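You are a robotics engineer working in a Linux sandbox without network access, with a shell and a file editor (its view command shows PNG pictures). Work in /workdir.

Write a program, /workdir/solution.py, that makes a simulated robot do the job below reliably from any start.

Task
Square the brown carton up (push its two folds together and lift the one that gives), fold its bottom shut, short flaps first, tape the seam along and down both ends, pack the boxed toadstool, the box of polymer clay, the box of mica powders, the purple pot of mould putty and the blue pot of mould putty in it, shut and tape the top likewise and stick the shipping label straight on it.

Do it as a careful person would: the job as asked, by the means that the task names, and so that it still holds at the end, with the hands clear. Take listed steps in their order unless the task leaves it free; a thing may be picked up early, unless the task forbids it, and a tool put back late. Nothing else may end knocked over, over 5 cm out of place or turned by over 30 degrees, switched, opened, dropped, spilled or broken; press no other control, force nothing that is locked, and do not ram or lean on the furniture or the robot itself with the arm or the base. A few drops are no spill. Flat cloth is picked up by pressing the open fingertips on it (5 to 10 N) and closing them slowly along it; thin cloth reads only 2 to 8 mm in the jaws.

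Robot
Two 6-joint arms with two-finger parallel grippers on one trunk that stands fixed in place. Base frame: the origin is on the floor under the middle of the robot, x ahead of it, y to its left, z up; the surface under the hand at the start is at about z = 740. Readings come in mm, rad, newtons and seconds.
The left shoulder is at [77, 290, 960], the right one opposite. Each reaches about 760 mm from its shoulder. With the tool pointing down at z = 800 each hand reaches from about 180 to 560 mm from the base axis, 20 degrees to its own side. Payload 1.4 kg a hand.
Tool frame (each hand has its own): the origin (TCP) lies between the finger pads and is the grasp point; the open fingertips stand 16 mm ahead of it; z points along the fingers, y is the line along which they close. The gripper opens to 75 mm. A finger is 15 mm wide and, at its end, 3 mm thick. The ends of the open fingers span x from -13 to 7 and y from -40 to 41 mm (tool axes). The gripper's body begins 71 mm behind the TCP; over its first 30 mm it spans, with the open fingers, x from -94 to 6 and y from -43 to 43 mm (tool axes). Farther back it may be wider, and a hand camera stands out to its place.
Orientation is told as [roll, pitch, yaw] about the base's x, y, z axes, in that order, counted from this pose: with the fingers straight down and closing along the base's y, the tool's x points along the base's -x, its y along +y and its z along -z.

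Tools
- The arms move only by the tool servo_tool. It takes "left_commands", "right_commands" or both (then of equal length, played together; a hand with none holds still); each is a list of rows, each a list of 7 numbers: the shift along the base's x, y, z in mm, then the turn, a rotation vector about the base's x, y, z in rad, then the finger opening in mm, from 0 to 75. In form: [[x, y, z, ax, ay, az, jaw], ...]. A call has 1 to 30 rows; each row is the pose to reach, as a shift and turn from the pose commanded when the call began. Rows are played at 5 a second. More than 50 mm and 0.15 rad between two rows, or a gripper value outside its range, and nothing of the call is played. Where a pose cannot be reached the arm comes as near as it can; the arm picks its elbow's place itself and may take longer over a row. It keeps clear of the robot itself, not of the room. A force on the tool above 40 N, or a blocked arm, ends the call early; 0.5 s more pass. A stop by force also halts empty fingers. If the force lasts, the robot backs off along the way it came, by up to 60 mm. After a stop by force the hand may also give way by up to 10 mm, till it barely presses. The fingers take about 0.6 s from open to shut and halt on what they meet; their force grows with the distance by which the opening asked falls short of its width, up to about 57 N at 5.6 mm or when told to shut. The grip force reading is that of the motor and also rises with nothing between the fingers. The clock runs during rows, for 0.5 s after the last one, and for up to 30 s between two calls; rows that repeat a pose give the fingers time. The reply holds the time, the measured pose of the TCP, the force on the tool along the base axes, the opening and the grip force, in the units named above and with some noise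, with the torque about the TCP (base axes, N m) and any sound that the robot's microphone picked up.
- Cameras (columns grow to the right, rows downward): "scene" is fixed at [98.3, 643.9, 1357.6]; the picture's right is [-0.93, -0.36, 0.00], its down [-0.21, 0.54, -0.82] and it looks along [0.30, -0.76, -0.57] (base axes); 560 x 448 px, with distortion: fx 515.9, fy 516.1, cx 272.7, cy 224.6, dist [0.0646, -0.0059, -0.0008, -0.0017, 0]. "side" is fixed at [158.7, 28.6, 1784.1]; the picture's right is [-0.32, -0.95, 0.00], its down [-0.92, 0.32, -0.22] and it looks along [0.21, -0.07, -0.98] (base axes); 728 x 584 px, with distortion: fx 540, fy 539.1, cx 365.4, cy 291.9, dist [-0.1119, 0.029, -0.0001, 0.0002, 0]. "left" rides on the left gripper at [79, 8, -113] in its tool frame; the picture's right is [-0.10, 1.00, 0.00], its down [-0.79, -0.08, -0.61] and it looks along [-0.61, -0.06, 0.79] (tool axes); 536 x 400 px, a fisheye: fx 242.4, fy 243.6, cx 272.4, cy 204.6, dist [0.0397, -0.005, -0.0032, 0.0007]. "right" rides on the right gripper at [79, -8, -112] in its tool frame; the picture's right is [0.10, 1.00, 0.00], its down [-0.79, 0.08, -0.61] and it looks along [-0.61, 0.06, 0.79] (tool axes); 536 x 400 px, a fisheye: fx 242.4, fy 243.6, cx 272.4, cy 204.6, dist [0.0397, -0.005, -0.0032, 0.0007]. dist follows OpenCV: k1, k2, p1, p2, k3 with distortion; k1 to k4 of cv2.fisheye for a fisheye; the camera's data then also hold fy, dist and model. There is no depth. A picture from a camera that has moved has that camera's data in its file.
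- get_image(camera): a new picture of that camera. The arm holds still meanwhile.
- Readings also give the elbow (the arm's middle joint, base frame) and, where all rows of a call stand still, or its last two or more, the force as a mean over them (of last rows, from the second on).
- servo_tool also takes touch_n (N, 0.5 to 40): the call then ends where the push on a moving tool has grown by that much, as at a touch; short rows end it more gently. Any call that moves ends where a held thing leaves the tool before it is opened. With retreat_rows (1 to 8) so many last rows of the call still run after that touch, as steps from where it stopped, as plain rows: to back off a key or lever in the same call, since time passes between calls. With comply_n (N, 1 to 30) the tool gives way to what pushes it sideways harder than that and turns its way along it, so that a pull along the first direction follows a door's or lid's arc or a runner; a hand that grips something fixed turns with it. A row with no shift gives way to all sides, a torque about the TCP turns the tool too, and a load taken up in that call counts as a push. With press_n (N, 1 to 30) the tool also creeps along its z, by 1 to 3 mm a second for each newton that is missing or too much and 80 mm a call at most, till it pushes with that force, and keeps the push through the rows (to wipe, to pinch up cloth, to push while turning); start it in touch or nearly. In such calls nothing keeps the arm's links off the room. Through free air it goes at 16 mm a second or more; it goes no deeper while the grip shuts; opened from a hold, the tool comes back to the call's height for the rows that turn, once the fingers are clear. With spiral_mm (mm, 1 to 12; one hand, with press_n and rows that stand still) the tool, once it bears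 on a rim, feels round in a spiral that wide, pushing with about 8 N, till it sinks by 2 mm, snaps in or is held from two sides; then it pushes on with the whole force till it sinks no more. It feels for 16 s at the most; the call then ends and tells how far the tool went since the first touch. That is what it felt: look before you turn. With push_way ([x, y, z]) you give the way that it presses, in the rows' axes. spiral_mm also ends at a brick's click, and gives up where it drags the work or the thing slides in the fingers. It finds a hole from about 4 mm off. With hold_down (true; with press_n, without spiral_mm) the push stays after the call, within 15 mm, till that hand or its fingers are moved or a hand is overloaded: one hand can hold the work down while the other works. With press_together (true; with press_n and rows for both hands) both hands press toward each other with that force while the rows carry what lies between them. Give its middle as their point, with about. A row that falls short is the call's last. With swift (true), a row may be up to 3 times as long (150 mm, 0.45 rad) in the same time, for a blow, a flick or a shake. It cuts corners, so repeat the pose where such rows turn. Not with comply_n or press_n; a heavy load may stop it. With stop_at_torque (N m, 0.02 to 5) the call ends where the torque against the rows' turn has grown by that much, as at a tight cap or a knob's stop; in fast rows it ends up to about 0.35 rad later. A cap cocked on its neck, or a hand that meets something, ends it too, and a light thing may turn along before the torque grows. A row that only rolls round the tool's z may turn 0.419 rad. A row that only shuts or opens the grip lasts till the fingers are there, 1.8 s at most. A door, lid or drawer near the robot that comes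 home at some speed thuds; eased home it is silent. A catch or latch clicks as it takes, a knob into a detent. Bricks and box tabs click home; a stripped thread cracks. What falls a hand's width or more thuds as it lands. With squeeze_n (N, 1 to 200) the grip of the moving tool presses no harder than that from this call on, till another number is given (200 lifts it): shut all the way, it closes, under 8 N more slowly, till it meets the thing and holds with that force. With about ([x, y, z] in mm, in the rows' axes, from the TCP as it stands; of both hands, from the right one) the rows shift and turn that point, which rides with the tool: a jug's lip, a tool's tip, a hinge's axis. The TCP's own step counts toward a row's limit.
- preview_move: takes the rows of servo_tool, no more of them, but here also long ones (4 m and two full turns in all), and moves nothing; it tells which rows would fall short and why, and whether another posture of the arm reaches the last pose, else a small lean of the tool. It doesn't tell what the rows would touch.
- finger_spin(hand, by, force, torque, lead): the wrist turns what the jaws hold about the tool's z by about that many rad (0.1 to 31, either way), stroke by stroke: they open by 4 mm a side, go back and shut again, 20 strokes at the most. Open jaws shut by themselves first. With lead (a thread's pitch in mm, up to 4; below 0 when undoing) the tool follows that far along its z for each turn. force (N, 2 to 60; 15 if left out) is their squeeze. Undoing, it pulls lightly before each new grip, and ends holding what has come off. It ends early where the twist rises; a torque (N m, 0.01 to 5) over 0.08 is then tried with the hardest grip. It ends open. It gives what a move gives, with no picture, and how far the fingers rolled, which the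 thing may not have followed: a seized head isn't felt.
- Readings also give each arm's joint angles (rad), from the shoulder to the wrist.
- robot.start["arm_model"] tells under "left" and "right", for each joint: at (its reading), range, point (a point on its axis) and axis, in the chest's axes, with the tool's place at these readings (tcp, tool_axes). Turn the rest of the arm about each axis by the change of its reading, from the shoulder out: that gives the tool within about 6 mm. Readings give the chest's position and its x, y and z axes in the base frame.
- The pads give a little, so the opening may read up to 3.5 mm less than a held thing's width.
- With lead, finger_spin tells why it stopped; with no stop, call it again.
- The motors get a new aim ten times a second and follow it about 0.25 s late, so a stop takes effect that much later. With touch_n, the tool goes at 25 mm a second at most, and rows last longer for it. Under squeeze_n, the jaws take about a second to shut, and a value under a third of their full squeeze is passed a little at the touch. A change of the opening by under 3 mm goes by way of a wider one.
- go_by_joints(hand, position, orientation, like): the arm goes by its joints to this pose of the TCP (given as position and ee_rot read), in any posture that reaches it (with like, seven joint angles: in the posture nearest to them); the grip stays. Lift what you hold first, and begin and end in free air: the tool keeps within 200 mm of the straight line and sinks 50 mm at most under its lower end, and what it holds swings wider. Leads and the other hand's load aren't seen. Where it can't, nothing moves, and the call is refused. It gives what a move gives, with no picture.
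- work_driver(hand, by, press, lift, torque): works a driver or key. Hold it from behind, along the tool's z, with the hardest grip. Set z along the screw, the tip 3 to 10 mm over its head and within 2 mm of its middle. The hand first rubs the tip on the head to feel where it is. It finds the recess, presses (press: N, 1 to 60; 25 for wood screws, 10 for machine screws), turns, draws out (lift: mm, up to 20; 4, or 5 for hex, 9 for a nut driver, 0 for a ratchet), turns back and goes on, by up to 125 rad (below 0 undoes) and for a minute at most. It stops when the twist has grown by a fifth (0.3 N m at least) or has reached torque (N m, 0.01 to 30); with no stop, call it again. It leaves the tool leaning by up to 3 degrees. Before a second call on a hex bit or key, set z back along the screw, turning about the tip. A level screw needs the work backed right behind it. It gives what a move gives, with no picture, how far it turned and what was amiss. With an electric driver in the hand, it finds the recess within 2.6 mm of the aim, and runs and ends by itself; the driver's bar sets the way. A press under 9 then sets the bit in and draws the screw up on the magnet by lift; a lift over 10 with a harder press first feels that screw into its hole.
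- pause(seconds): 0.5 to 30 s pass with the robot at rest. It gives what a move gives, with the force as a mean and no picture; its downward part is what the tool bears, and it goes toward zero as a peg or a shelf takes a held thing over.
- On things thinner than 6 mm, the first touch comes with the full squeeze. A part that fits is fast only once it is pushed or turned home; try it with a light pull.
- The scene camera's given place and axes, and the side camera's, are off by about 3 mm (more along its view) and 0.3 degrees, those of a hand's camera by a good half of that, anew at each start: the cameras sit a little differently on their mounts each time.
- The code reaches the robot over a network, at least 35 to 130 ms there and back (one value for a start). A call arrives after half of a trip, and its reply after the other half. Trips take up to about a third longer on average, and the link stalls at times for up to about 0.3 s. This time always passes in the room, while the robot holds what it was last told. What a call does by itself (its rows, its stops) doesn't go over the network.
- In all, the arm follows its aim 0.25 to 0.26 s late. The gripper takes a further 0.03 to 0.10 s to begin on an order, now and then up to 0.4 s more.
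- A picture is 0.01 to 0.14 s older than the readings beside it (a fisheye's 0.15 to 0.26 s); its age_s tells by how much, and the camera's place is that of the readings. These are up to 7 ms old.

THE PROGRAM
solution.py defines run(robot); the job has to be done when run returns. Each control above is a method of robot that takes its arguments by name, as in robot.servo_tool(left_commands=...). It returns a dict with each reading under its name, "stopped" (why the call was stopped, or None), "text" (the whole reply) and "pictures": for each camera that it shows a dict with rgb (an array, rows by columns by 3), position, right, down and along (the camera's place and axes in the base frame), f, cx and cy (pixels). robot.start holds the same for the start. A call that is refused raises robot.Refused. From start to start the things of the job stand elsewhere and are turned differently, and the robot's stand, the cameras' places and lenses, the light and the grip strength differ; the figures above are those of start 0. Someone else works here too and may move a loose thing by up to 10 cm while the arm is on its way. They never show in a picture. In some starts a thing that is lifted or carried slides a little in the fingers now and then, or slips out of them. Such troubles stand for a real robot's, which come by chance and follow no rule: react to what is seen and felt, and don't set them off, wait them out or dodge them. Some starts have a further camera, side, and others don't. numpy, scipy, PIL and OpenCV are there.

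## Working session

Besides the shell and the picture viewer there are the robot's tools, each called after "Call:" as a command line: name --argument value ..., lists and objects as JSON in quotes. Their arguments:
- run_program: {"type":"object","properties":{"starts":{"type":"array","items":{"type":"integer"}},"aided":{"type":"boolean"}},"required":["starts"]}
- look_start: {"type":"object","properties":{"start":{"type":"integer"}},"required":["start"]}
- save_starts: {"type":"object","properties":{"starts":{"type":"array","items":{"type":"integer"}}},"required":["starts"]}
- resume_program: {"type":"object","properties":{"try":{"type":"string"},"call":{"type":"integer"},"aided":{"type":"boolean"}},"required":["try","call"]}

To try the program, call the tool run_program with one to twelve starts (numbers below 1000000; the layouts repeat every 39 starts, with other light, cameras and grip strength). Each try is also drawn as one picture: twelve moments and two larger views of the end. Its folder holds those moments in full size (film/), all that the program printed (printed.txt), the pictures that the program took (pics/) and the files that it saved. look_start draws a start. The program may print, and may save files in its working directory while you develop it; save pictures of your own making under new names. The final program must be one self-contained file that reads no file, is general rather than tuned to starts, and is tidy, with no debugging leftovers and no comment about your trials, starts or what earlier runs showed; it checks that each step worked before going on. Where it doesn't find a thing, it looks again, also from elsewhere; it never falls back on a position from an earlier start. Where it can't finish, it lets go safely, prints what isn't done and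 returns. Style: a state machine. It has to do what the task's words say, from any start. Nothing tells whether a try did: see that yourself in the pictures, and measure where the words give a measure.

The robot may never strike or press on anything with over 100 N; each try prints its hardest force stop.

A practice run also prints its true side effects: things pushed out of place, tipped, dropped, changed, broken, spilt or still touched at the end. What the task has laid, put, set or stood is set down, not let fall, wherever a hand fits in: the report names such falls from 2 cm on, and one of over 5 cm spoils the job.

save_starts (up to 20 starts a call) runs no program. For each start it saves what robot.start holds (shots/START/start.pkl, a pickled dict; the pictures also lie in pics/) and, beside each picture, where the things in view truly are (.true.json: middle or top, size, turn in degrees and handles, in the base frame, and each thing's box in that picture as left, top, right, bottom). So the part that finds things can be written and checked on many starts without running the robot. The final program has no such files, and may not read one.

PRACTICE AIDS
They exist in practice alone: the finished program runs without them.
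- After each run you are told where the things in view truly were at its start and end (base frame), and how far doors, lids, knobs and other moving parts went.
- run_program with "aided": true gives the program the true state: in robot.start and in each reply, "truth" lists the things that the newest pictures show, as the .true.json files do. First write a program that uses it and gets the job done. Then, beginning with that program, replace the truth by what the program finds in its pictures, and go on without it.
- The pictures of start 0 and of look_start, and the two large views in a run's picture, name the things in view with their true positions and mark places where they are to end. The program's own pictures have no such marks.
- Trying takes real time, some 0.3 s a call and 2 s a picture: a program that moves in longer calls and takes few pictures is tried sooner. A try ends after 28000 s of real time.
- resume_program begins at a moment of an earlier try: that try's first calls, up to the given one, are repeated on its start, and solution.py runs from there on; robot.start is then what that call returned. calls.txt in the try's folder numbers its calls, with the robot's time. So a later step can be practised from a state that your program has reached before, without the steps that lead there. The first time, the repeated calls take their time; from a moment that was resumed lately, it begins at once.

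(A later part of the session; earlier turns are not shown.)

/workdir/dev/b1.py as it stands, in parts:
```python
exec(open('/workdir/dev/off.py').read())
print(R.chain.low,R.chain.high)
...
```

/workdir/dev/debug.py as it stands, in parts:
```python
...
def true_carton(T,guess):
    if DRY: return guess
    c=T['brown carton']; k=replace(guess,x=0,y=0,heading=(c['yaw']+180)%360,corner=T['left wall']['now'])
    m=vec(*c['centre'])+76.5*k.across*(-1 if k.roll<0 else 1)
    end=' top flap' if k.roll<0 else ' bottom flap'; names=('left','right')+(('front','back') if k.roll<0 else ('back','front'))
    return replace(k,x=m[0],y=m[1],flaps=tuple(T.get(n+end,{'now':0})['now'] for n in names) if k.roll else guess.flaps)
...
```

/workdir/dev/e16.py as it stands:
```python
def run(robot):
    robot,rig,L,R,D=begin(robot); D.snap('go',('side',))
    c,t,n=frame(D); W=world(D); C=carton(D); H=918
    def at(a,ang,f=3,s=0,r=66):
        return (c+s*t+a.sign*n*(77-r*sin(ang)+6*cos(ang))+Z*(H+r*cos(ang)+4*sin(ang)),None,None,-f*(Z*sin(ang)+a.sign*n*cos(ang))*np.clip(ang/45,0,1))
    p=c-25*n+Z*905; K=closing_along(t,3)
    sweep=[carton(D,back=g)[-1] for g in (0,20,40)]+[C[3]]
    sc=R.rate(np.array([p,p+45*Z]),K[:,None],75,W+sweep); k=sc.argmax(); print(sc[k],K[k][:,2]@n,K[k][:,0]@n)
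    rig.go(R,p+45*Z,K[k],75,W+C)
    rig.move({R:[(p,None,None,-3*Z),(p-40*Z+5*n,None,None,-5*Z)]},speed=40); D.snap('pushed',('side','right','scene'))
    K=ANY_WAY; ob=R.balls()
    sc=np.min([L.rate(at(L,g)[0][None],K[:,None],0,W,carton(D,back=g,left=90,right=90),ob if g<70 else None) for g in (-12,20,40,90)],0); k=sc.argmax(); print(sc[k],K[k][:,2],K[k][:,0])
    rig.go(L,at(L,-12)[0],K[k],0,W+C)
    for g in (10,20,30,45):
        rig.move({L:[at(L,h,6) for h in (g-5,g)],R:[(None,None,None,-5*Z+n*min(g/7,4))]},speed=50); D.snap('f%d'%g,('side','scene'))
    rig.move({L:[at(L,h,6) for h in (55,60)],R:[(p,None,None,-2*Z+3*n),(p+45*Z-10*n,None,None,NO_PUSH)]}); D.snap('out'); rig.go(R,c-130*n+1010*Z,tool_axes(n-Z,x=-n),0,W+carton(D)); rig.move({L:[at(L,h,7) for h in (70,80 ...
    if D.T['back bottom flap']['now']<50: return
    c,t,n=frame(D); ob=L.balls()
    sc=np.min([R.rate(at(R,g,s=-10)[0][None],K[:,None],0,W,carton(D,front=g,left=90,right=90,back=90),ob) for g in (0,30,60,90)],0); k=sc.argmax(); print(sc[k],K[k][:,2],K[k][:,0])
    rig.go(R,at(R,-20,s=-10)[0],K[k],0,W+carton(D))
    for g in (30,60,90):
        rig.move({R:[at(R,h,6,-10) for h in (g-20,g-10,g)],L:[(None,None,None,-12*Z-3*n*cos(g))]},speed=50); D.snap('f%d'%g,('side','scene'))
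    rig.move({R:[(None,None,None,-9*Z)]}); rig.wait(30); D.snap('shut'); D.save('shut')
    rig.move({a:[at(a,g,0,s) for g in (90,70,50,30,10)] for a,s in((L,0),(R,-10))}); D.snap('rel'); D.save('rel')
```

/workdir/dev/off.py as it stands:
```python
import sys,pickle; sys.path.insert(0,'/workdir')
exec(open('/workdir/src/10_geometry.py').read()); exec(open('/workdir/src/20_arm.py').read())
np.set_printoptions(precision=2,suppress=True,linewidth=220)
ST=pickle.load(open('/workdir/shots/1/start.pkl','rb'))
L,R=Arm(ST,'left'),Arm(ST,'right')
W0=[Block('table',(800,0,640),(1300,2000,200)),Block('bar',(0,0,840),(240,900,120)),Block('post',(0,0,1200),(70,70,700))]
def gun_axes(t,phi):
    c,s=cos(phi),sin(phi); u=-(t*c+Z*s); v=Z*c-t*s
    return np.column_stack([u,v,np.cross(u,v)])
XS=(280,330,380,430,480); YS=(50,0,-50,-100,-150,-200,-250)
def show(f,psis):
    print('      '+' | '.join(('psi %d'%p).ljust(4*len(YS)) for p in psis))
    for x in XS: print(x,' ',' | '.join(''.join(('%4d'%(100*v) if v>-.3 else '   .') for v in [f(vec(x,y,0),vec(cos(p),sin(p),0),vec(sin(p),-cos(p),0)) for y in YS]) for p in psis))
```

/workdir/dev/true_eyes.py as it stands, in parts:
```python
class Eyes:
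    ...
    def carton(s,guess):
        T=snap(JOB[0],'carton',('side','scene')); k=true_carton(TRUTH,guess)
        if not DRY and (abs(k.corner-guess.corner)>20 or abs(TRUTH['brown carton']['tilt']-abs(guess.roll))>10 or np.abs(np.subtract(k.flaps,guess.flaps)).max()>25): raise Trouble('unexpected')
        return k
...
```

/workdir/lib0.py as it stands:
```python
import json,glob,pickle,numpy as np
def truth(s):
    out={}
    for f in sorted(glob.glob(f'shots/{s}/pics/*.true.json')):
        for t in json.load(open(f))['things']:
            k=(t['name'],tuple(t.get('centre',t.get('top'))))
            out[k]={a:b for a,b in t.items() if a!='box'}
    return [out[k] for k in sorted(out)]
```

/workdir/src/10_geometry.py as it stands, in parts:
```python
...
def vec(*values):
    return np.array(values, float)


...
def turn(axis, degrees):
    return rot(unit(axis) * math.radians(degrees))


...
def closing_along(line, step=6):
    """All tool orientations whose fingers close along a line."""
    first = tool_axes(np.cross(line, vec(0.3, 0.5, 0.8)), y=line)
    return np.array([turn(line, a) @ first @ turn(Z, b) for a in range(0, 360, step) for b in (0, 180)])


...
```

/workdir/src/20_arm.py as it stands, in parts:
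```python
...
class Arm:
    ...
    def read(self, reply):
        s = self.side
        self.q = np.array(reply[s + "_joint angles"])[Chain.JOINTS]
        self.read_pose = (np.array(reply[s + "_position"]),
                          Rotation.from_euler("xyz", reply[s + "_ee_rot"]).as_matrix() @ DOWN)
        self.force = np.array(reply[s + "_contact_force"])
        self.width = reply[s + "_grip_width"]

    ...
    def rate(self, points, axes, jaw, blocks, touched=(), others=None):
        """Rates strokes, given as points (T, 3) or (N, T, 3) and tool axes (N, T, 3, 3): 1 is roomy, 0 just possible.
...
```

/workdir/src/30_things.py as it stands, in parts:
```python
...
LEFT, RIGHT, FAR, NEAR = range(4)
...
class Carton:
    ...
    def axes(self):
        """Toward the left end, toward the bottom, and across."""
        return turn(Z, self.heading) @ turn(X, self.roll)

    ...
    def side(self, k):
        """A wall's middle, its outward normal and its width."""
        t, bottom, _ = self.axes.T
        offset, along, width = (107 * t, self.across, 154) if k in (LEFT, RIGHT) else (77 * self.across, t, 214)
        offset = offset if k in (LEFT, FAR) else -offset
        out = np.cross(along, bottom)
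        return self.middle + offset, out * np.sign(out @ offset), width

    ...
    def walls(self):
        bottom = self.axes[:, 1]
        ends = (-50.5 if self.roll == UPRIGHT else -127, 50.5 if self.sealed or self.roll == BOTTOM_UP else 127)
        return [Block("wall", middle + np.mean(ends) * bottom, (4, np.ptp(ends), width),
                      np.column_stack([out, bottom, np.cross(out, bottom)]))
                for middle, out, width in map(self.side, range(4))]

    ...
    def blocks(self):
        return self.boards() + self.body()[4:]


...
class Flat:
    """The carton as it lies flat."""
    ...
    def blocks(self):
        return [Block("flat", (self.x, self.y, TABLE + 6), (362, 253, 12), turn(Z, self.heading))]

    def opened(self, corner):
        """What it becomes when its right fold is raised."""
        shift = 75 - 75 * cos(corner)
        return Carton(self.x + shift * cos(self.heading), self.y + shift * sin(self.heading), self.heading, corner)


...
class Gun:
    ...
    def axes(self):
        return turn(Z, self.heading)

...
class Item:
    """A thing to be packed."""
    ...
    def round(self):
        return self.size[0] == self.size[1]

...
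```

```bash
cd /workdir && cat >> dev/off.py <<'E'
exec(open('/workdir/src/30_things.py').read())
from lib0 import truth
def layout(s):
    T={t['name'].replace('brown carton ',''):t for t in truth(s)}
    items=[Item(t['name'],tuple(t['size']),*t['centre'][:2],t['yaw']) for t in truth(s) if t['name'].startswith(('box','pot'))]
    ref={'brown carton':(75,0),'back bottom flap':(-75,89),'front bottom flap':(75,89),'front top flap':(75,-89),'left wall':(105,0),'inside':(75,45)}
    k=next(k for k in ref if k in T)
    if 'yaw' in T[k]: h=T[k]['yaw']+180
    else: a=T[k]['axis']; h=math.degrees(math.atan2(a[1],a[0]))%180
    m=vec(*T[k].get('centre',T[k].get('top')))-turn(Z,h)@vec(*ref[k],0)
    return Flat(m[0],m[1],h),items
E
cat > dev/b2.py <<'E'
exec(open('/workdir/dev/off.py').read())
L.point=vec(-3,0,4)
for s in range(20):
    flat,items=layout(s); k=flat.opened(78); t=k.axes[:,0]; k=replace(k,x=k.x-35*t[0],y=k.y-35*t[1]); n=np.cross(t,Z)
    W=W0+[b for i in items for b in i.blocks()]
    gx=max(flat.x+10,340); gy=min(flat.y+30,300-math.sqrt(545**2-(gx-60)**2)); g=replace(k,x=gx,y=gy,heading=math.degrees(math.atan2(300-gy,60-gx)),roll=90)
    out=[]
    for b in (0,15,30,45):
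        best=(-999,)
        for along in (0,30):
          K=closing_along(turn(t,b)@Z,5); sc=[]
          for u in (0,.33,.66,1):
            c=replace(k,**{a:getattr(k,a)*(1-u)+getattr(g,a)*u for a in('x','y','heading','roll')})
            bend=b*(1-u)+22*u; A=c.axes@turn(X,bend); p=c.side(FAR)[0]+50.5*c.axes[:,1]+A@vec(along,60,0)+Z*20*(0<u<1)
            B=A@(k.axes@turn(X,b)).T; w=c.walls()
            sc.append(L.rate(p[None],(B@K)[:,None],60 if u==0 else 4,W+w[:2]+w[3:]))
          sc=np.min(sc,0); sc[K[:,:,2]@(k.axes@turn(X,b))[:,1]>-.3]=-200; i=sc.argmax()
          best=max(best,(round(sc[i],2),along,round(math.degrees(math.asin(-K[i][:,2]@t))),int(np.sign(K[i][:,0]@t))))
        out.append('%7.2f %2d %3d %2d'%best)
    print('%2d (%3d,%4d,%3d)'%(s,flat.x,flat.y,flat.heading),' |'.join(out))
E
python3 dev/b2.py
```

```text
 0 (310,-187, 95)   -2.61 30  31  1 |  -1.24 30  50  1 |   0.69  0  68  1 |   1.10 30  71  1
 1 (505, -40, 90) -101.00  0  41  1 |   0.90  0  44  1 |   1.10  0  49  1 |   1.16  0  55  1
 2 (463,-172, 98)    0.39  0  54  1 |   1.06  0  58  1 |   1.13 30  55  1 |   1.21 30  61  1
 3 (429,-125, 71) -100.94  0  72  1 |   0.76  0  46  1 |   1.10  0  63  1 |   1.16 30  55  1
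 4 (388,-135, 82) -100.75  0  38  1 |   1.01 30  36  1 |   1.11  0  49  1 |   1.16  0  53  1
 5 (459,-109,102)   -0.12  0  43  1 |   1.06  0  48  1 |   1.17 30  48  1 |   1.20 30  51  1
 6 (366,-267,100)   -1.69  0  71  1 |   0.36 30  50  1 |   1.08  0  66  1 |   1.15 30  66  1
 7 (355, -90, 90) -100.89  0  36  1 |   0.10 30  34  1 |   1.08  0  44  1 |   1.11  0  45  1
 8 (426,-112,110)   -1.03  0  56  1 |   1.05 30  37  1 |   1.19 30  49  1 |   1.23 30  51  1
 9 (386,-127, 93) -100.25  0  39  1 |   1.02 30  38  1 |   1.14  0  51  1 |   1.17  0  55  1
10 (455,-140, 90) -100.23  0  46  1 |   1.03 30  44  1 |   1.14 30  54  1 |   1.18 30  55  1
11 (440,-174, 93)    0.09  0  54  1 |   1.05  0  53  1 |   1.14 30  56  1 |   1.22 30  60  1
12 (488, -95,103)    0.11  0  44  1 |   1.06 30  44  1 |   1.16 30  53  1 |   1.19 30  56  1
13 (504, -82, 76) -100.57  0  72  1 |   0.90  0  51  1 |   1.12 30  56  1 |   1.16 30  56  1
14 (341, -66, 80) -101.77  0  31  1 |  -0.16 30  39  1 |   1.01  0  38  1 |   1.07  0  42  1
15 (499,-251,109)    0.70 30  65  1 |   0.92 30  66  1 |   1.03 30  68  1 |   1.10 30  71  1
16 (432,-149, 87) -100.28  0  43  1 |   1.03 30  41  1 |   1.13 30  52  1 |   1.18 30  54  1
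17 (387,-247, 93)   -0.50  0  69  1 |   0.66 30  53  1 |   1.11 30  56  1 |   1.19 30  65  1
18 (449,-181, 84) -100.08  0  50  1 |   1.02 30  48  1 |   1.13 30  56  1 |   1.20 30  63  1
19 (505,-140, 90) -100.09  0  56  1 |   1.02  0  59  1 |   1.11 30  59  1 |   1.19 30  65  1
```

```bash
cd /workdir && ls && cat mk.sh && wc -l src/* dev/*.py && cat src/10_geometry.py src/20_arm.py
```

```text
dev
lib0.py
mk.sh
pics
runs
shots
solution.py
src
start0
#!/bin/bash
# mk.sh [checkpoint.pkl]; env X=extra file, FIRST, LAST, N, S(dry start), CAMS
cd /workdir; cat src/10*.py src/20*.py src/30*.py dev/cam.py dev/true_eyes.py src/50*.py dev/debug.py $X > solution.py
echo "FIRST='$FIRST'; LAST='$LAST'" >> solution.py
if [ -n "$CAMS" ]; then echo "CAMS='$CAMS'.split()" >> solution.py; fi
if [ -n "$1" ]; then echo "STATE='$(base64 -w0 $1)'" >> solution.py; fi
python3 dev/dry.py $S 2>&1 | tail -${N:-3}
   168 src/10_geometry.py
   262 src/20_arm.py
   138 src/30_things.py
   329 src/50_job.py
    12 dev/a10.py
    20 dev/a11.py
    22 dev/a2.py
    14 dev/a3.py
    70 dev/a4.py
    91 dev/a5.py
    20 dev/a6.py
    14 dev/a7.py
    25 dev/a8.py
    15 dev/a9.py
     9 dev/b1.py
    20 dev/b2.py
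    12 dev/c.py
    53 dev/cam.py
    73 dev/dbg.py
    72 dev/debug.py
    30 dev/dry.py
    31 dev/e1.py
    14 dev/e10.py
    15 dev/e11.py
    18 dev/e12.py
    14 dev/e13.py
    22 dev/e14.py
    21 dev/e15.py
    24 dev/e16.py
    23 dev/e17.py
    18 dev/e18.py
    29 dev/e19.py
    31 dev/e2.py
    19 dev/e20.py
    30 dev/e21.py
    30 dev/e22.py
    16 dev/e23.py
    21 dev/e24.py
    21 dev/e25.py
    25 dev/e3.py
    30 dev/e4.py
    32 dev/e5.py
    28 dev/e6.py
    15 dev/e7.py
    23 dev/e8.py
    20 dev/e9.py
    95 dev/kin.py
    12 dev/m.py
    24 dev/off.py
   153 dev/rig.py
     9 dev/sub.py
    18 dev/true_eyes.py
     3 dev/x.py
  2353 total
import math
from dataclasses import dataclass, replace

import cv2
import numpy as np
from scipy.spatial.transform import Rotation, Slerp

X, Y, Z = np.eye(3)
DOWN = np.diag([-1.0, 1.0, -1.0])
NO_PUSH = np.zeros(3)


class Trouble(Exception):
    """A step did not work out."""


# ---------------------------------------------------------------- geometry

def vec(*values):
    return np.array(values, float)


def norm(v):
    return np.linalg.norm(v, axis=-1)


def unit(v):
    v = np.asarray(v, float)
    return v / norm(v)[..., None]


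def sin(degrees):
    return np.sin(np.radians(degrees))


def cos(degrees):
    return np.cos(np.radians(degrees))


def rot(v):
    """Rotation matrix of a rotation vector."""
    return cv2.Rodrigues(np.asarray(v, float))[0]


def rotvec(R):
    return Rotation.from_matrix(R).as_rotvec()


def turn(axis, degrees):
    return rot(unit(axis) * math.radians(degrees))


def about(axis, angle):
    """Rotations by angles in rad about the axis numbered 0, 1 or 2."""
    i, j = (axis + 1) % 3, (axis + 2) % 3
    R = np.zeros(np.shape(angle) + (3, 3))
    R[..., axis, axis] = 1
    R[..., i, i] = R[..., j, j] = np.cos(angle)
    R[..., j, i] = np.sin(angle)
    R[..., i, j] = -R[..., j, i]
    return R


def tool_axes(z, y=None, x=None):
    """Tool orientation with the fingers along z, and y (or x) as near as can be to the one given."""
    z = unit(z)
    y = np.cross(z, x) if y is None else y
    y = unit(y - z * np.dot(y, z))
    return np.column_stack([np.cross(y, z), y, z])


def closing_along(line, step=6):
    """All tool orientations whose fingers close along a line."""
    first = tool_axes(np.cross(line, vec(0.3, 0.5, 0.8)), y=line)
    return np.array([turn(line, a) @ first @ turn(Z, b) for a in range(0, 360, step) for b in (0, 180)])


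ANY_WAY = Rotation.random(8000, random_state=1).as_matrix()


class Chain:
    """Kinematics of one arm: a turning base, three pitch joints, a wrist yaw and a roll. Takes arrays of poses."""
    JOINTS = [0, 1, 3, 4, 5, 6]
    SHOULDER, UPPER, FORE, LINK = 20.0, 264.0, vec(245, 0, 60), 74.0
    WRIST = vec(-44, 0, -166.3)
    AHEAD = np.array([[0.0, 0, 1], [0, 1, 0], [-1, 0, 0]])

    def __init__(self, start, side):
        model = start["arm_model"][side]
        self.sign = 1 if side == "left" else -1
        self.base = vec(*model["point"][0][:2], model["point"][1][2]) + start["chest position"]
        low, high = np.array(model["range"])[self.JOINTS].T
        self.low = low + vec(0.1, 0.1, 0.36, 0.07, 0.1, 0.12)
        self.high = high - vec(0.1, 0.1, 0.1, 0.07, 0.1, 0.12)

    def forward(self, q):
        """The TCP, the tool's axes, and a point and the axis of each joint."""
        s = self.sign
        q = np.moveaxis(q, -1, 0)
        plane = about(2, -s * q[0])
        link = plane @ about(1, q[1] + q[2] + q[3] - math.pi / 2)
        hand = link @ about(2, s * (q[4] - math.pi / 2))
        R = hand @ about(0, -s * q[5]) @ self.AHEAD
        shoulder = self.base + self.SHOULDER * plane[..., 0]
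        elbow = shoulder + self.UPPER * (plane @ about(1, q[1]))[..., 2]
        pitch = elbow + plane @ about(1, q[1] + q[2] - math.pi / 2) @ self.FORE
        wrist = pitch + self.LINK * link[..., 0]
        points = np.broadcast_arrays(self.base, shoulder, elbow, pitch, wrist, wrist)
        axes = np.broadcast_arrays(-s * Z, *[plane[..., 1]] * 3, s * link[..., 2], -s * hand[..., 0])
        return wrist - R @ self.WRIST, R, np.stack(points, -2), np.stack(axes, -2)

    def inverse(self, p, R):
        """Joint angles for a pose of the TCP, whatever their limits; the elbow's goes below zero out of reach."""
        s = self.sign
        x, y, z = np.moveaxis(p + R @ self.WRIST - self.base, -1, 0)
        heading = np.arctan2(y, x)
        M = about(2, -heading) @ R @ self.AHEAD.T
        pitch = np.arctan2(-M[..., 2, 0], M[..., 0, 0])
        out = np.hypot(x, y) - self.SHOULDER - self.LINK * np.cos(pitch)
        up = z + self.LINK * np.sin(pitch)
        fore, crank = norm(self.FORE), math.atan2(self.FORE[2], self.FORE[0])
        c = (out * out + up * up - self.UPPER ** 2 - fore ** 2) / (2 * self.UPPER * fore)
        bend = np.arccos(np.clip(c, -1, 1)) - 2 * np.maximum(c - 1, 0)
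        lift = np.arctan2(out, up) - np.arctan2(fore * np.sin(bend), self.UPPER + fore * np.cos(bend))
        return np.stack([-s * heading, lift, bend + crank, pitch - lift - bend - crank + math.pi / 2,
                         math.pi / 2 + s * np.arcsin(np.clip(M[..., 1, 0], -1, 1)),
                         -s * np.arctan2(-M[..., 1, 2], M[..., 1, 1])], -1)

    def slack(self, q):
        """The least distance (rad) of any joint from its limits."""
        return np.minimum(q - self.low, self.high - q).min(-1)


class Block:
    """An oriented box."""

    def __init__(self, name, centre, size, axes=None):
        self.name, self.centre, self.half = name, np.array(centre, float), np.array(size, float) / 2
        self.axes = np.eye(3) if axes is None else axes

    def distance(self, points):
        """How far points lie outside it; below zero inside."""
        d = np.abs((points - self.centre) @ self.axes) - self.half
        inside = np.minimum(np.maximum(np.maximum(d[..., 0], d[..., 1]), d[..., 2]), 0)
        np.maximum(d, 0, out=d)
        return np.sqrt(np.einsum("...i,...i", d, d)) + inside

    def corners(self):
        signs = np.array([(i, j, k) for i in (-1, 1) for j in (-1, 1) for k in (-1, 1)])
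        return self.centre + (signs * self.half) @ self.axes.T


def gaps(centres, radii, blocks):
    """For each ball the gap to the nearest block."""
    flat = centres.reshape(-1, 3)
    least = np.full(len(flat), 500.0)
    for block in blocks:
        np.minimum(least, block.distance(flat), out=least)
    return least.reshape(centres.shape[:-1]) - radii


def gaps_between(centres, radii, others, other_radii):
    """For each ball the gap to the nearest of some other balls."""
    square = ((centres ** 2).sum(-1)[..., None] + (others ** 2).sum(-1)[..., None, :]
              - 2 * centres @ np.swapaxes(others, -1, -2))
    return (np.sqrt(np.maximum(square, 0)) - other_radii).min(-1) - radii


# ---------------------------------------------------------------- the arms

TIP = vec(-3, 0, 16)
# The hand as balls (x, y, z, radius) in the tool frame; a finger's y counts from its inner face.
FINGER = np.array([(-8, 2, 14, 2), (2, 2, 14, 2), (0, 3, 0, 4), (-1, 5, -15, 5), (-4, 8, -32, 8), (-8, 12, -54, 12),
                   (-20, 3, 1, 4), (-33, 4, -13, 5), (-46, 6, -28, 7), (-62, 10, -44, 10), (-83, 12, -57, 12),
                   (-18, 6, -20, 7), (-25, 10, -40, 10), (-45, 12, -55, 12)], float)
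PALM = np.array([(x, y, -76, 12) for x in (-83, -58, -32, -6) for y in (-30, 30)]
                + [(-83, 0, -76, 12), (-6, 0, -76, 12), (-88, 0, -97, 12), (-45, 0, -105, 29), (-45, 0, -140, 29),
                   (-44, 0, -170, 29), (5, 3, -121, 6), (30, 5, -121, 6), (55, 7, -121, 6), (84, 8, -119, 16)], float)


class Load:
    """What a hand carries: its mass in kg, where that acts, and its shape as balls, all in the tool frame."""

    def __init__(self, mass=0.0, middle=TIP, balls=()):
        self.mass, self.middle, self.balls = mass, middle, np.reshape(balls, (-1, 4))


class Arm:
    """One soft arm: its calibration, its shape, and the pose that it was last sent to."""
    FRICTION = vec(4, 10, 9, 7, 8, 7) / 1000
    STIFFNESS = vec(80, 80, 80, 10, 10, 10)
    FLEX = vec(0, 1.4, 0.9, 3, 3, 0) / 1000
    PLAY = vec(2.5, 0.6, 0.3, 0.3, 1.3, 1) / 1000

    def __init__(self, start, side):
        self.side = side
        self.chain = Chain(start, side)
        self.sign, self.base = self.chain.sign, self.chain.base
        self.offset, self.way = np.zeros(6), np.zeros(6)
        self.load, self.point, self.push = Load(), TIP, NO_PUSH
        self.read(start)
        self.jaw = self.width
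        self.rest_where_it_is()

    def read(self, reply):
        s = self.side
        self.q = np.array(reply[s + "_joint angles"])[Chain.JOINTS]
        self.read_pose = (np.array(reply[s + "_position"]),
                          Rotation.from_euler("xyz", reply[s + "_ee_rot"]).as_matrix() @ DOWN)
        self.force = np.array(reply[s + "_contact_force"])
        self.width = reply[s + "_grip_width"]

    def rest_where_it_is(self):
        self.sent, self.push = self.read_pose, NO_PUSH
        self.aim = self.true_angles()
        self.p, self.R = self.pose()

    def torques(self, q, push):
        """Joint torques (N m) from the arm's own weight, and from its load and from what it pushes on."""
        p, R, o, axes = self.chain.forward(q)
        middles = np.array([(o[1] + o[2]) / 2, (o[2] + o[3]) / 2, (o[3] + o[4]) / 2, o[5], p + R @ vec(-44, 0, -100),
                            p + R @ self.load.middle, p + R @ self.point])
        forces = np.vstack([np.outer([1.3, 1.0, 0.45, 0.4, 0.6, self.load.mass], -9.8 * Z), -push])
        each = (np.cross(middles[:, None] - o, forces[:, None]) * axes).sum(-1) / 1000
        return np.tril(each[:5], 1).sum(0), each[5:].sum(0)

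    def true_angles(self):
        return self.q + self.offset + self.FLEX * sum(self.torques(self.q, self.push)) - self.PLAY * self.way

    def pose(self, q=None):
        """Where the steered point truly is, and the tool's axes."""
        p, R = self.chain.forward(self.true_angles() if q is None else q)[:2]
        return p + R @ self.point, R

    def steer(self, point):
        """Make this point of the tool frame the one that waypoints refer to."""
        self.p, self.point = self.p + self.R @ (point - self.point), point

    def angles(self, p, R):
        return self.chain.inverse(p - R @ self.point, R)

    def slack(self, q):
        return self.chain.slack(q - self.offset)

    def strain(self, q, push):
        """How far a push bends the arm; from 1 on, the robot takes it for blocked at the end of a call."""
        p, R = self.chain.forward(np.array([q, q - self.torques(q, push)[1] / self.STIFFNESS]))[:2]
        return max(norm(p[0] - p[1]) / 100, norm(rotvec(R[0] @ R[1].T)) / 0.3)

    def command(self, q, push):
        """The pose to send so that the arm truly comes to these angles and pushes there with that force."""
        self.way = np.clip(self.way + (q - self.aim) / 0.004, -1, 1)
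        self.aim = q
        own, outer = self.torques(q, push)
        q = q - self.offset - self.FLEX * (own + outer) + (self.FRICTION + self.PLAY) * self.way - outer / self.STIFFNESS
        return self.chain.forward(np.clip(q, self.chain.low - 0.02, self.chain.high + 0.02))[:2]

    def hand_balls(self, jaw):
        finger = FINGER + vec(0, jaw / 2, 0, 0)
        return np.vstack([finger, finger * vec(1, -1, 1, 1), PALM * vec(1, self.sign, 1, 1), self.load.balls])

    def balls(self, q=None, jaw=None):
        """Centres and radii of balls that fill the hand, its load and the arm."""
        p, R, o, axes = self.chain.forward(self.aim if q is None else q)
        hand = self.hand_balls(self.width if jaw is None else jaw)
        shoulder, elbow, pitch, wrist = np.moveaxis(o[..., 1:5, :], -2, 0)
        side = self.sign * axes[..., 4, :]
        crank = elbow + 0.24 * np.cross(pitch - elbow, axes[..., 2, :])
        limb = ([(wrist + 62 * side, 39), ((wrist + pitch) / 2 + 35 * side, 38), (pitch, 42), (elbow, 48)]
                + [(crank + t * (pitch - crank), 36) for t in (0, 0.2, 0.4, 0.6, 0.8)]
                + [(shoulder + t * (elbow - shoulder), 38) for t in (0.55, 0.78)])
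        centres = np.concatenate([p[..., None, :] + hand[:, :3] @ np.swapaxes(R, -1, -2),
                                  np.stack([c for c, _ in limb], -2)], -2)
        return centres, np.r_[hand[:, 3], [r for _, r in limb]]

    def room_wanted(self):
        """The gap that each ball should keep: little at the fingertips, whose place is best known."""
        hand = self.hand_balls(0)
        return np.r_[np.clip(0.15 * norm(hand[:, :3] - self.point), 3, 16), np.full(11, 22)]

    def rate(self, points, axes, jaw, blocks, touched=(), others=None):
        """Rates strokes, given as points (T, 3) or (N, T, 3) and tool axes (N, T, 3, 3): 1 is roomy, 0 just possible.

        The balls at the steered point may meet the touched blocks. others are balls (T, M, 3) with their radii."""
        q = self.angles(points, axes)
        score = self.slack(q).min(-1) / 0.25
        able = np.flatnonzero(score > 0)
        score[score <= 0] -= 100
        if len(able):
            centres, radii = self.balls(q[able], jaw)
            wanted = self.room_wanted()
            gap = gaps(centres, radii, blocks)
            far = wanted > 3
            gap[..., far] = np.minimum(gap[..., far], gaps(centres[..., far, :], radii[far], touched))
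            if others is not None:
                gap = np.minimum(gap, gaps_between(centres, radii, *others) - 12)
            score[able] = np.minimum(score[able], (gap / wanted).min((-1, -2)))
        return np.minimum(score, 0.9 + 0.1 * score)

    def route(self, goal, jaw, blocks, others):
        """Joint angles to pass on the way to a goal so that the arm keeps clear."""
        start, steps = self.aim, np.linspace(0, 1, 9)[:, None]
        weights = vec(450, 450, 400, 260, 200, 120)

        def gap(q):
            centres, radii = self.balls(q, jaw)
            return np.minimum(gaps(centres, radii, blocks), gaps_between(centres, radii, *others) - 12)

        at_ends = gap(np.array([start, goal]))

        def cost(vias):
            nodes = np.concatenate([np.tile(start, (len(vias), 1, 1)), vias, np.tile(goal, (len(vias), 1, 1))], 1)
            legs = np.diff(nodes, axis=1)
            q = (nodes[:, :-1, None] + steps * legs[:, :, None]).reshape(len(vias), -1, 6)
            wanted = np.minimum(at_ends[0] + 0.1 * norm((q - start) * weights)[..., None] - 2,
                                at_ends[1] + 0.1 * norm((q - goal) * weights)[..., None] - 2)
            lack = np.maximum(np.minimum(wanted, 28) - gap(q), 0).max(-1)
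            return norm(legs * weights).sum(-1) + 60 * lack.max(-1) + 10 * lack.sum(-1), lack.max(-1)

        best = np.array([(2 * start + goal) / 3, (start + 2 * goal) / 3])
        (least,), (lack,) = cost(best[None])
        random = np.random.default_rng(0)
        ends = [self.pose(q) for q in (start, goal)]
        for attempt, spread in enumerate((110, 80, 50, 30, 20, 150, 60, 30, 15)):
            if lack < 1 or (attempt == 5 and lack < 12):
                break
            vias = best + random.normal(size=(50, 2, 6)) * spread / weights * (random.random((50, 2, 1)) < 0.8)
            if attempt == 0:
                raised = [[self.angles(p + up * Z - back * R[:, 2], R) for p, R in ends]
                          for up in (0, 50, 100, 160, 230) for back in (0, 60, 130)]
                vias = np.concatenate([vias, raised])
            vias = np.clip(vias, self.chain.low + self.offset, self.chain.high + self.offset)
            costs, lacks = cost(vias)
            k = costs.argmin()
            if costs[k] < least:
                best, least, lack = vias[k], costs[k], lacks[k]
        if lack > 24:
            raise Trouble(f"the {self.side} arm finds no free way")
        return [*best, goal]


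class Rig:
    """Both arms, moved together."""

    def __init__(self, robot):
        self.robot = robot
        self.left, self.right = self.arms = [Arm(robot.start, s) for s in ("left", "right")]

    def other(self, arm):
        return self.right if arm is self.left else self.left

    def take(self, reply):
        for arm in self.arms:
            arm.read(reply)
        return reply

    def wait(self, seconds):
        self.take(self.robot.pause(seconds=seconds))

    def move(self, paths, speed=100, spin=0.5):
        """Straight moves. paths maps arms to waypoints (place, axes, jaw, push); what is None or left out stays."""
        rows = {arm: [] for arm in paths}
        last = {arm: (arm.p, arm.R, arm.jaw, arm.push) for arm in paths}
        for i in range(max(map(len, paths.values()))):
            goals, count = {}, 1
            for arm, path in paths.items():
                given = tuple(path[min(i, len(path) - 1)]) + (None,) * 4
                goal = goals[arm] = [old if new is None else new for old, new in zip(last[arm], given)]
                if i >= len(path) - 1:
                    goal[3] = goal[3] / max(1, arm.strain(arm.angles(*goal[:2]), goal[3]) / 0.85)
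                count = max(count, math.ceil(5 * max(norm(goal[0] - last[arm][0]) / speed,
                                                     norm(rotvec(goal[1] @ last[arm][1].T)) / spin,
                                                     norm(goal[3] - last[arm][3]) / 6)))
            for arm, (p, R, jaw, push) in goals.items():
                p0, R0, jaw0, push0 = last[arm]
                for t in np.arange(1, count + 1) / count:
                    q = arm.angles(p0 + t * (p - p0), rot(t * rotvec(R @ R0.T)) @ R0)
                    if arm.slack(q) < -0.08:
                        raise Trouble(f"the {arm.side} hand cannot reach {p.round()}")
                    rows[arm].append((q, jaw0 + t * (jaw - jaw0), push0 + t * (push - push0)))
            last = goals
        self.play(rows)

    def go(self, arm, p, R, jaw, blocks, speed=220):
        """Takes a hand to a pose through free air."""
        goal = arm.angles(p, R)
        if arm.slack(goal) < -0.08:
            raise Trouble(f"the {arm.side} hand cannot reach {p.round()}")
        rows, q0 = [], arm.aim
        for q in arm.route(goal, max(jaw, arm.width), blocks, self.other(arm).balls()):
            count = math.ceil(5 * max(norm(arm.pose(q)[0] - arm.pose(q0)[0]) / speed, norm(q - q0) * 250 / speed, 0.1))
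            rows += [(q0 + t * (q - q0), jaw if rows else arm.jaw, NO_PUSH) for t in np.arange(1, count + 1) / count]
            q0 = q
        self.play({arm: rows})

    def play(self, rows):
        """Plays rows (joint angles, jaw, push), cut into calls that the robot accepts."""
        arms = list(rows)
        queue = list(zip(*[[arm.command(q, push) + (arm.strain(q, push), jaw) for q, jaw, push in rows[arm]]
                           for arm in arms]))
        for arm in arms:
            q, arm.jaw, arm.push = rows[arm][-1]
            arm.p, arm.R = arm.pose(q)
        fine, before = [], [arm.sent for arm in arms]
        while queue:
            steps = [(row[0] - p, rotvec(row[1] @ R.T)) for row, (p, R) in zip(queue[0], before)]
            if any(norm(shift) > 48 or norm(twist) > 0.14 for shift, twist in steps):
                queue.insert(0, [(p + shift / 2, rot(twist / 2) @ R, *row[2:])
                                 for (shift, twist), (p, R), row in zip(steps, before, queue[0])])
            else:
                fine.append(queue.pop(0))
                before = [row[:2] for row in fine[-1]]
        while fine:
            count = next((i for i, pair in enumerate(fine) if i == 30
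                          or any(norm(rotvec(row[1] @ arm.sent[1].T)) > 1.2 for row, arm in zip(pair, arms))), len(fine))
            if count < len(fine):
                count = next((i for i in range(count, 0, -1) if all(row[2] < 0.8 for row in fine[i - 1])), count)
            batch, fine = fine[:count], fine[count:]
            reply = self.take(self.robot.servo_tool(**{
                arm.side + "_commands": [np.r_[p - arm.sent[0], rotvec(R @ arm.sent[1].T), np.clip(jaw, 0, 75)].tolist()
                                         for p, R, _, jaw in column] for arm, column in zip(arms, zip(*batch))}))
            for arm, row in zip(arms, batch[-1]):
                arm.sent = row[:2]
            note(self, reply, batch[-1])  # DEBUG
            if reply["stopped"]:
                for arm in arms:
                    arm.rest_where_it_is()
                raise Trouble(reply["stopped"])
```

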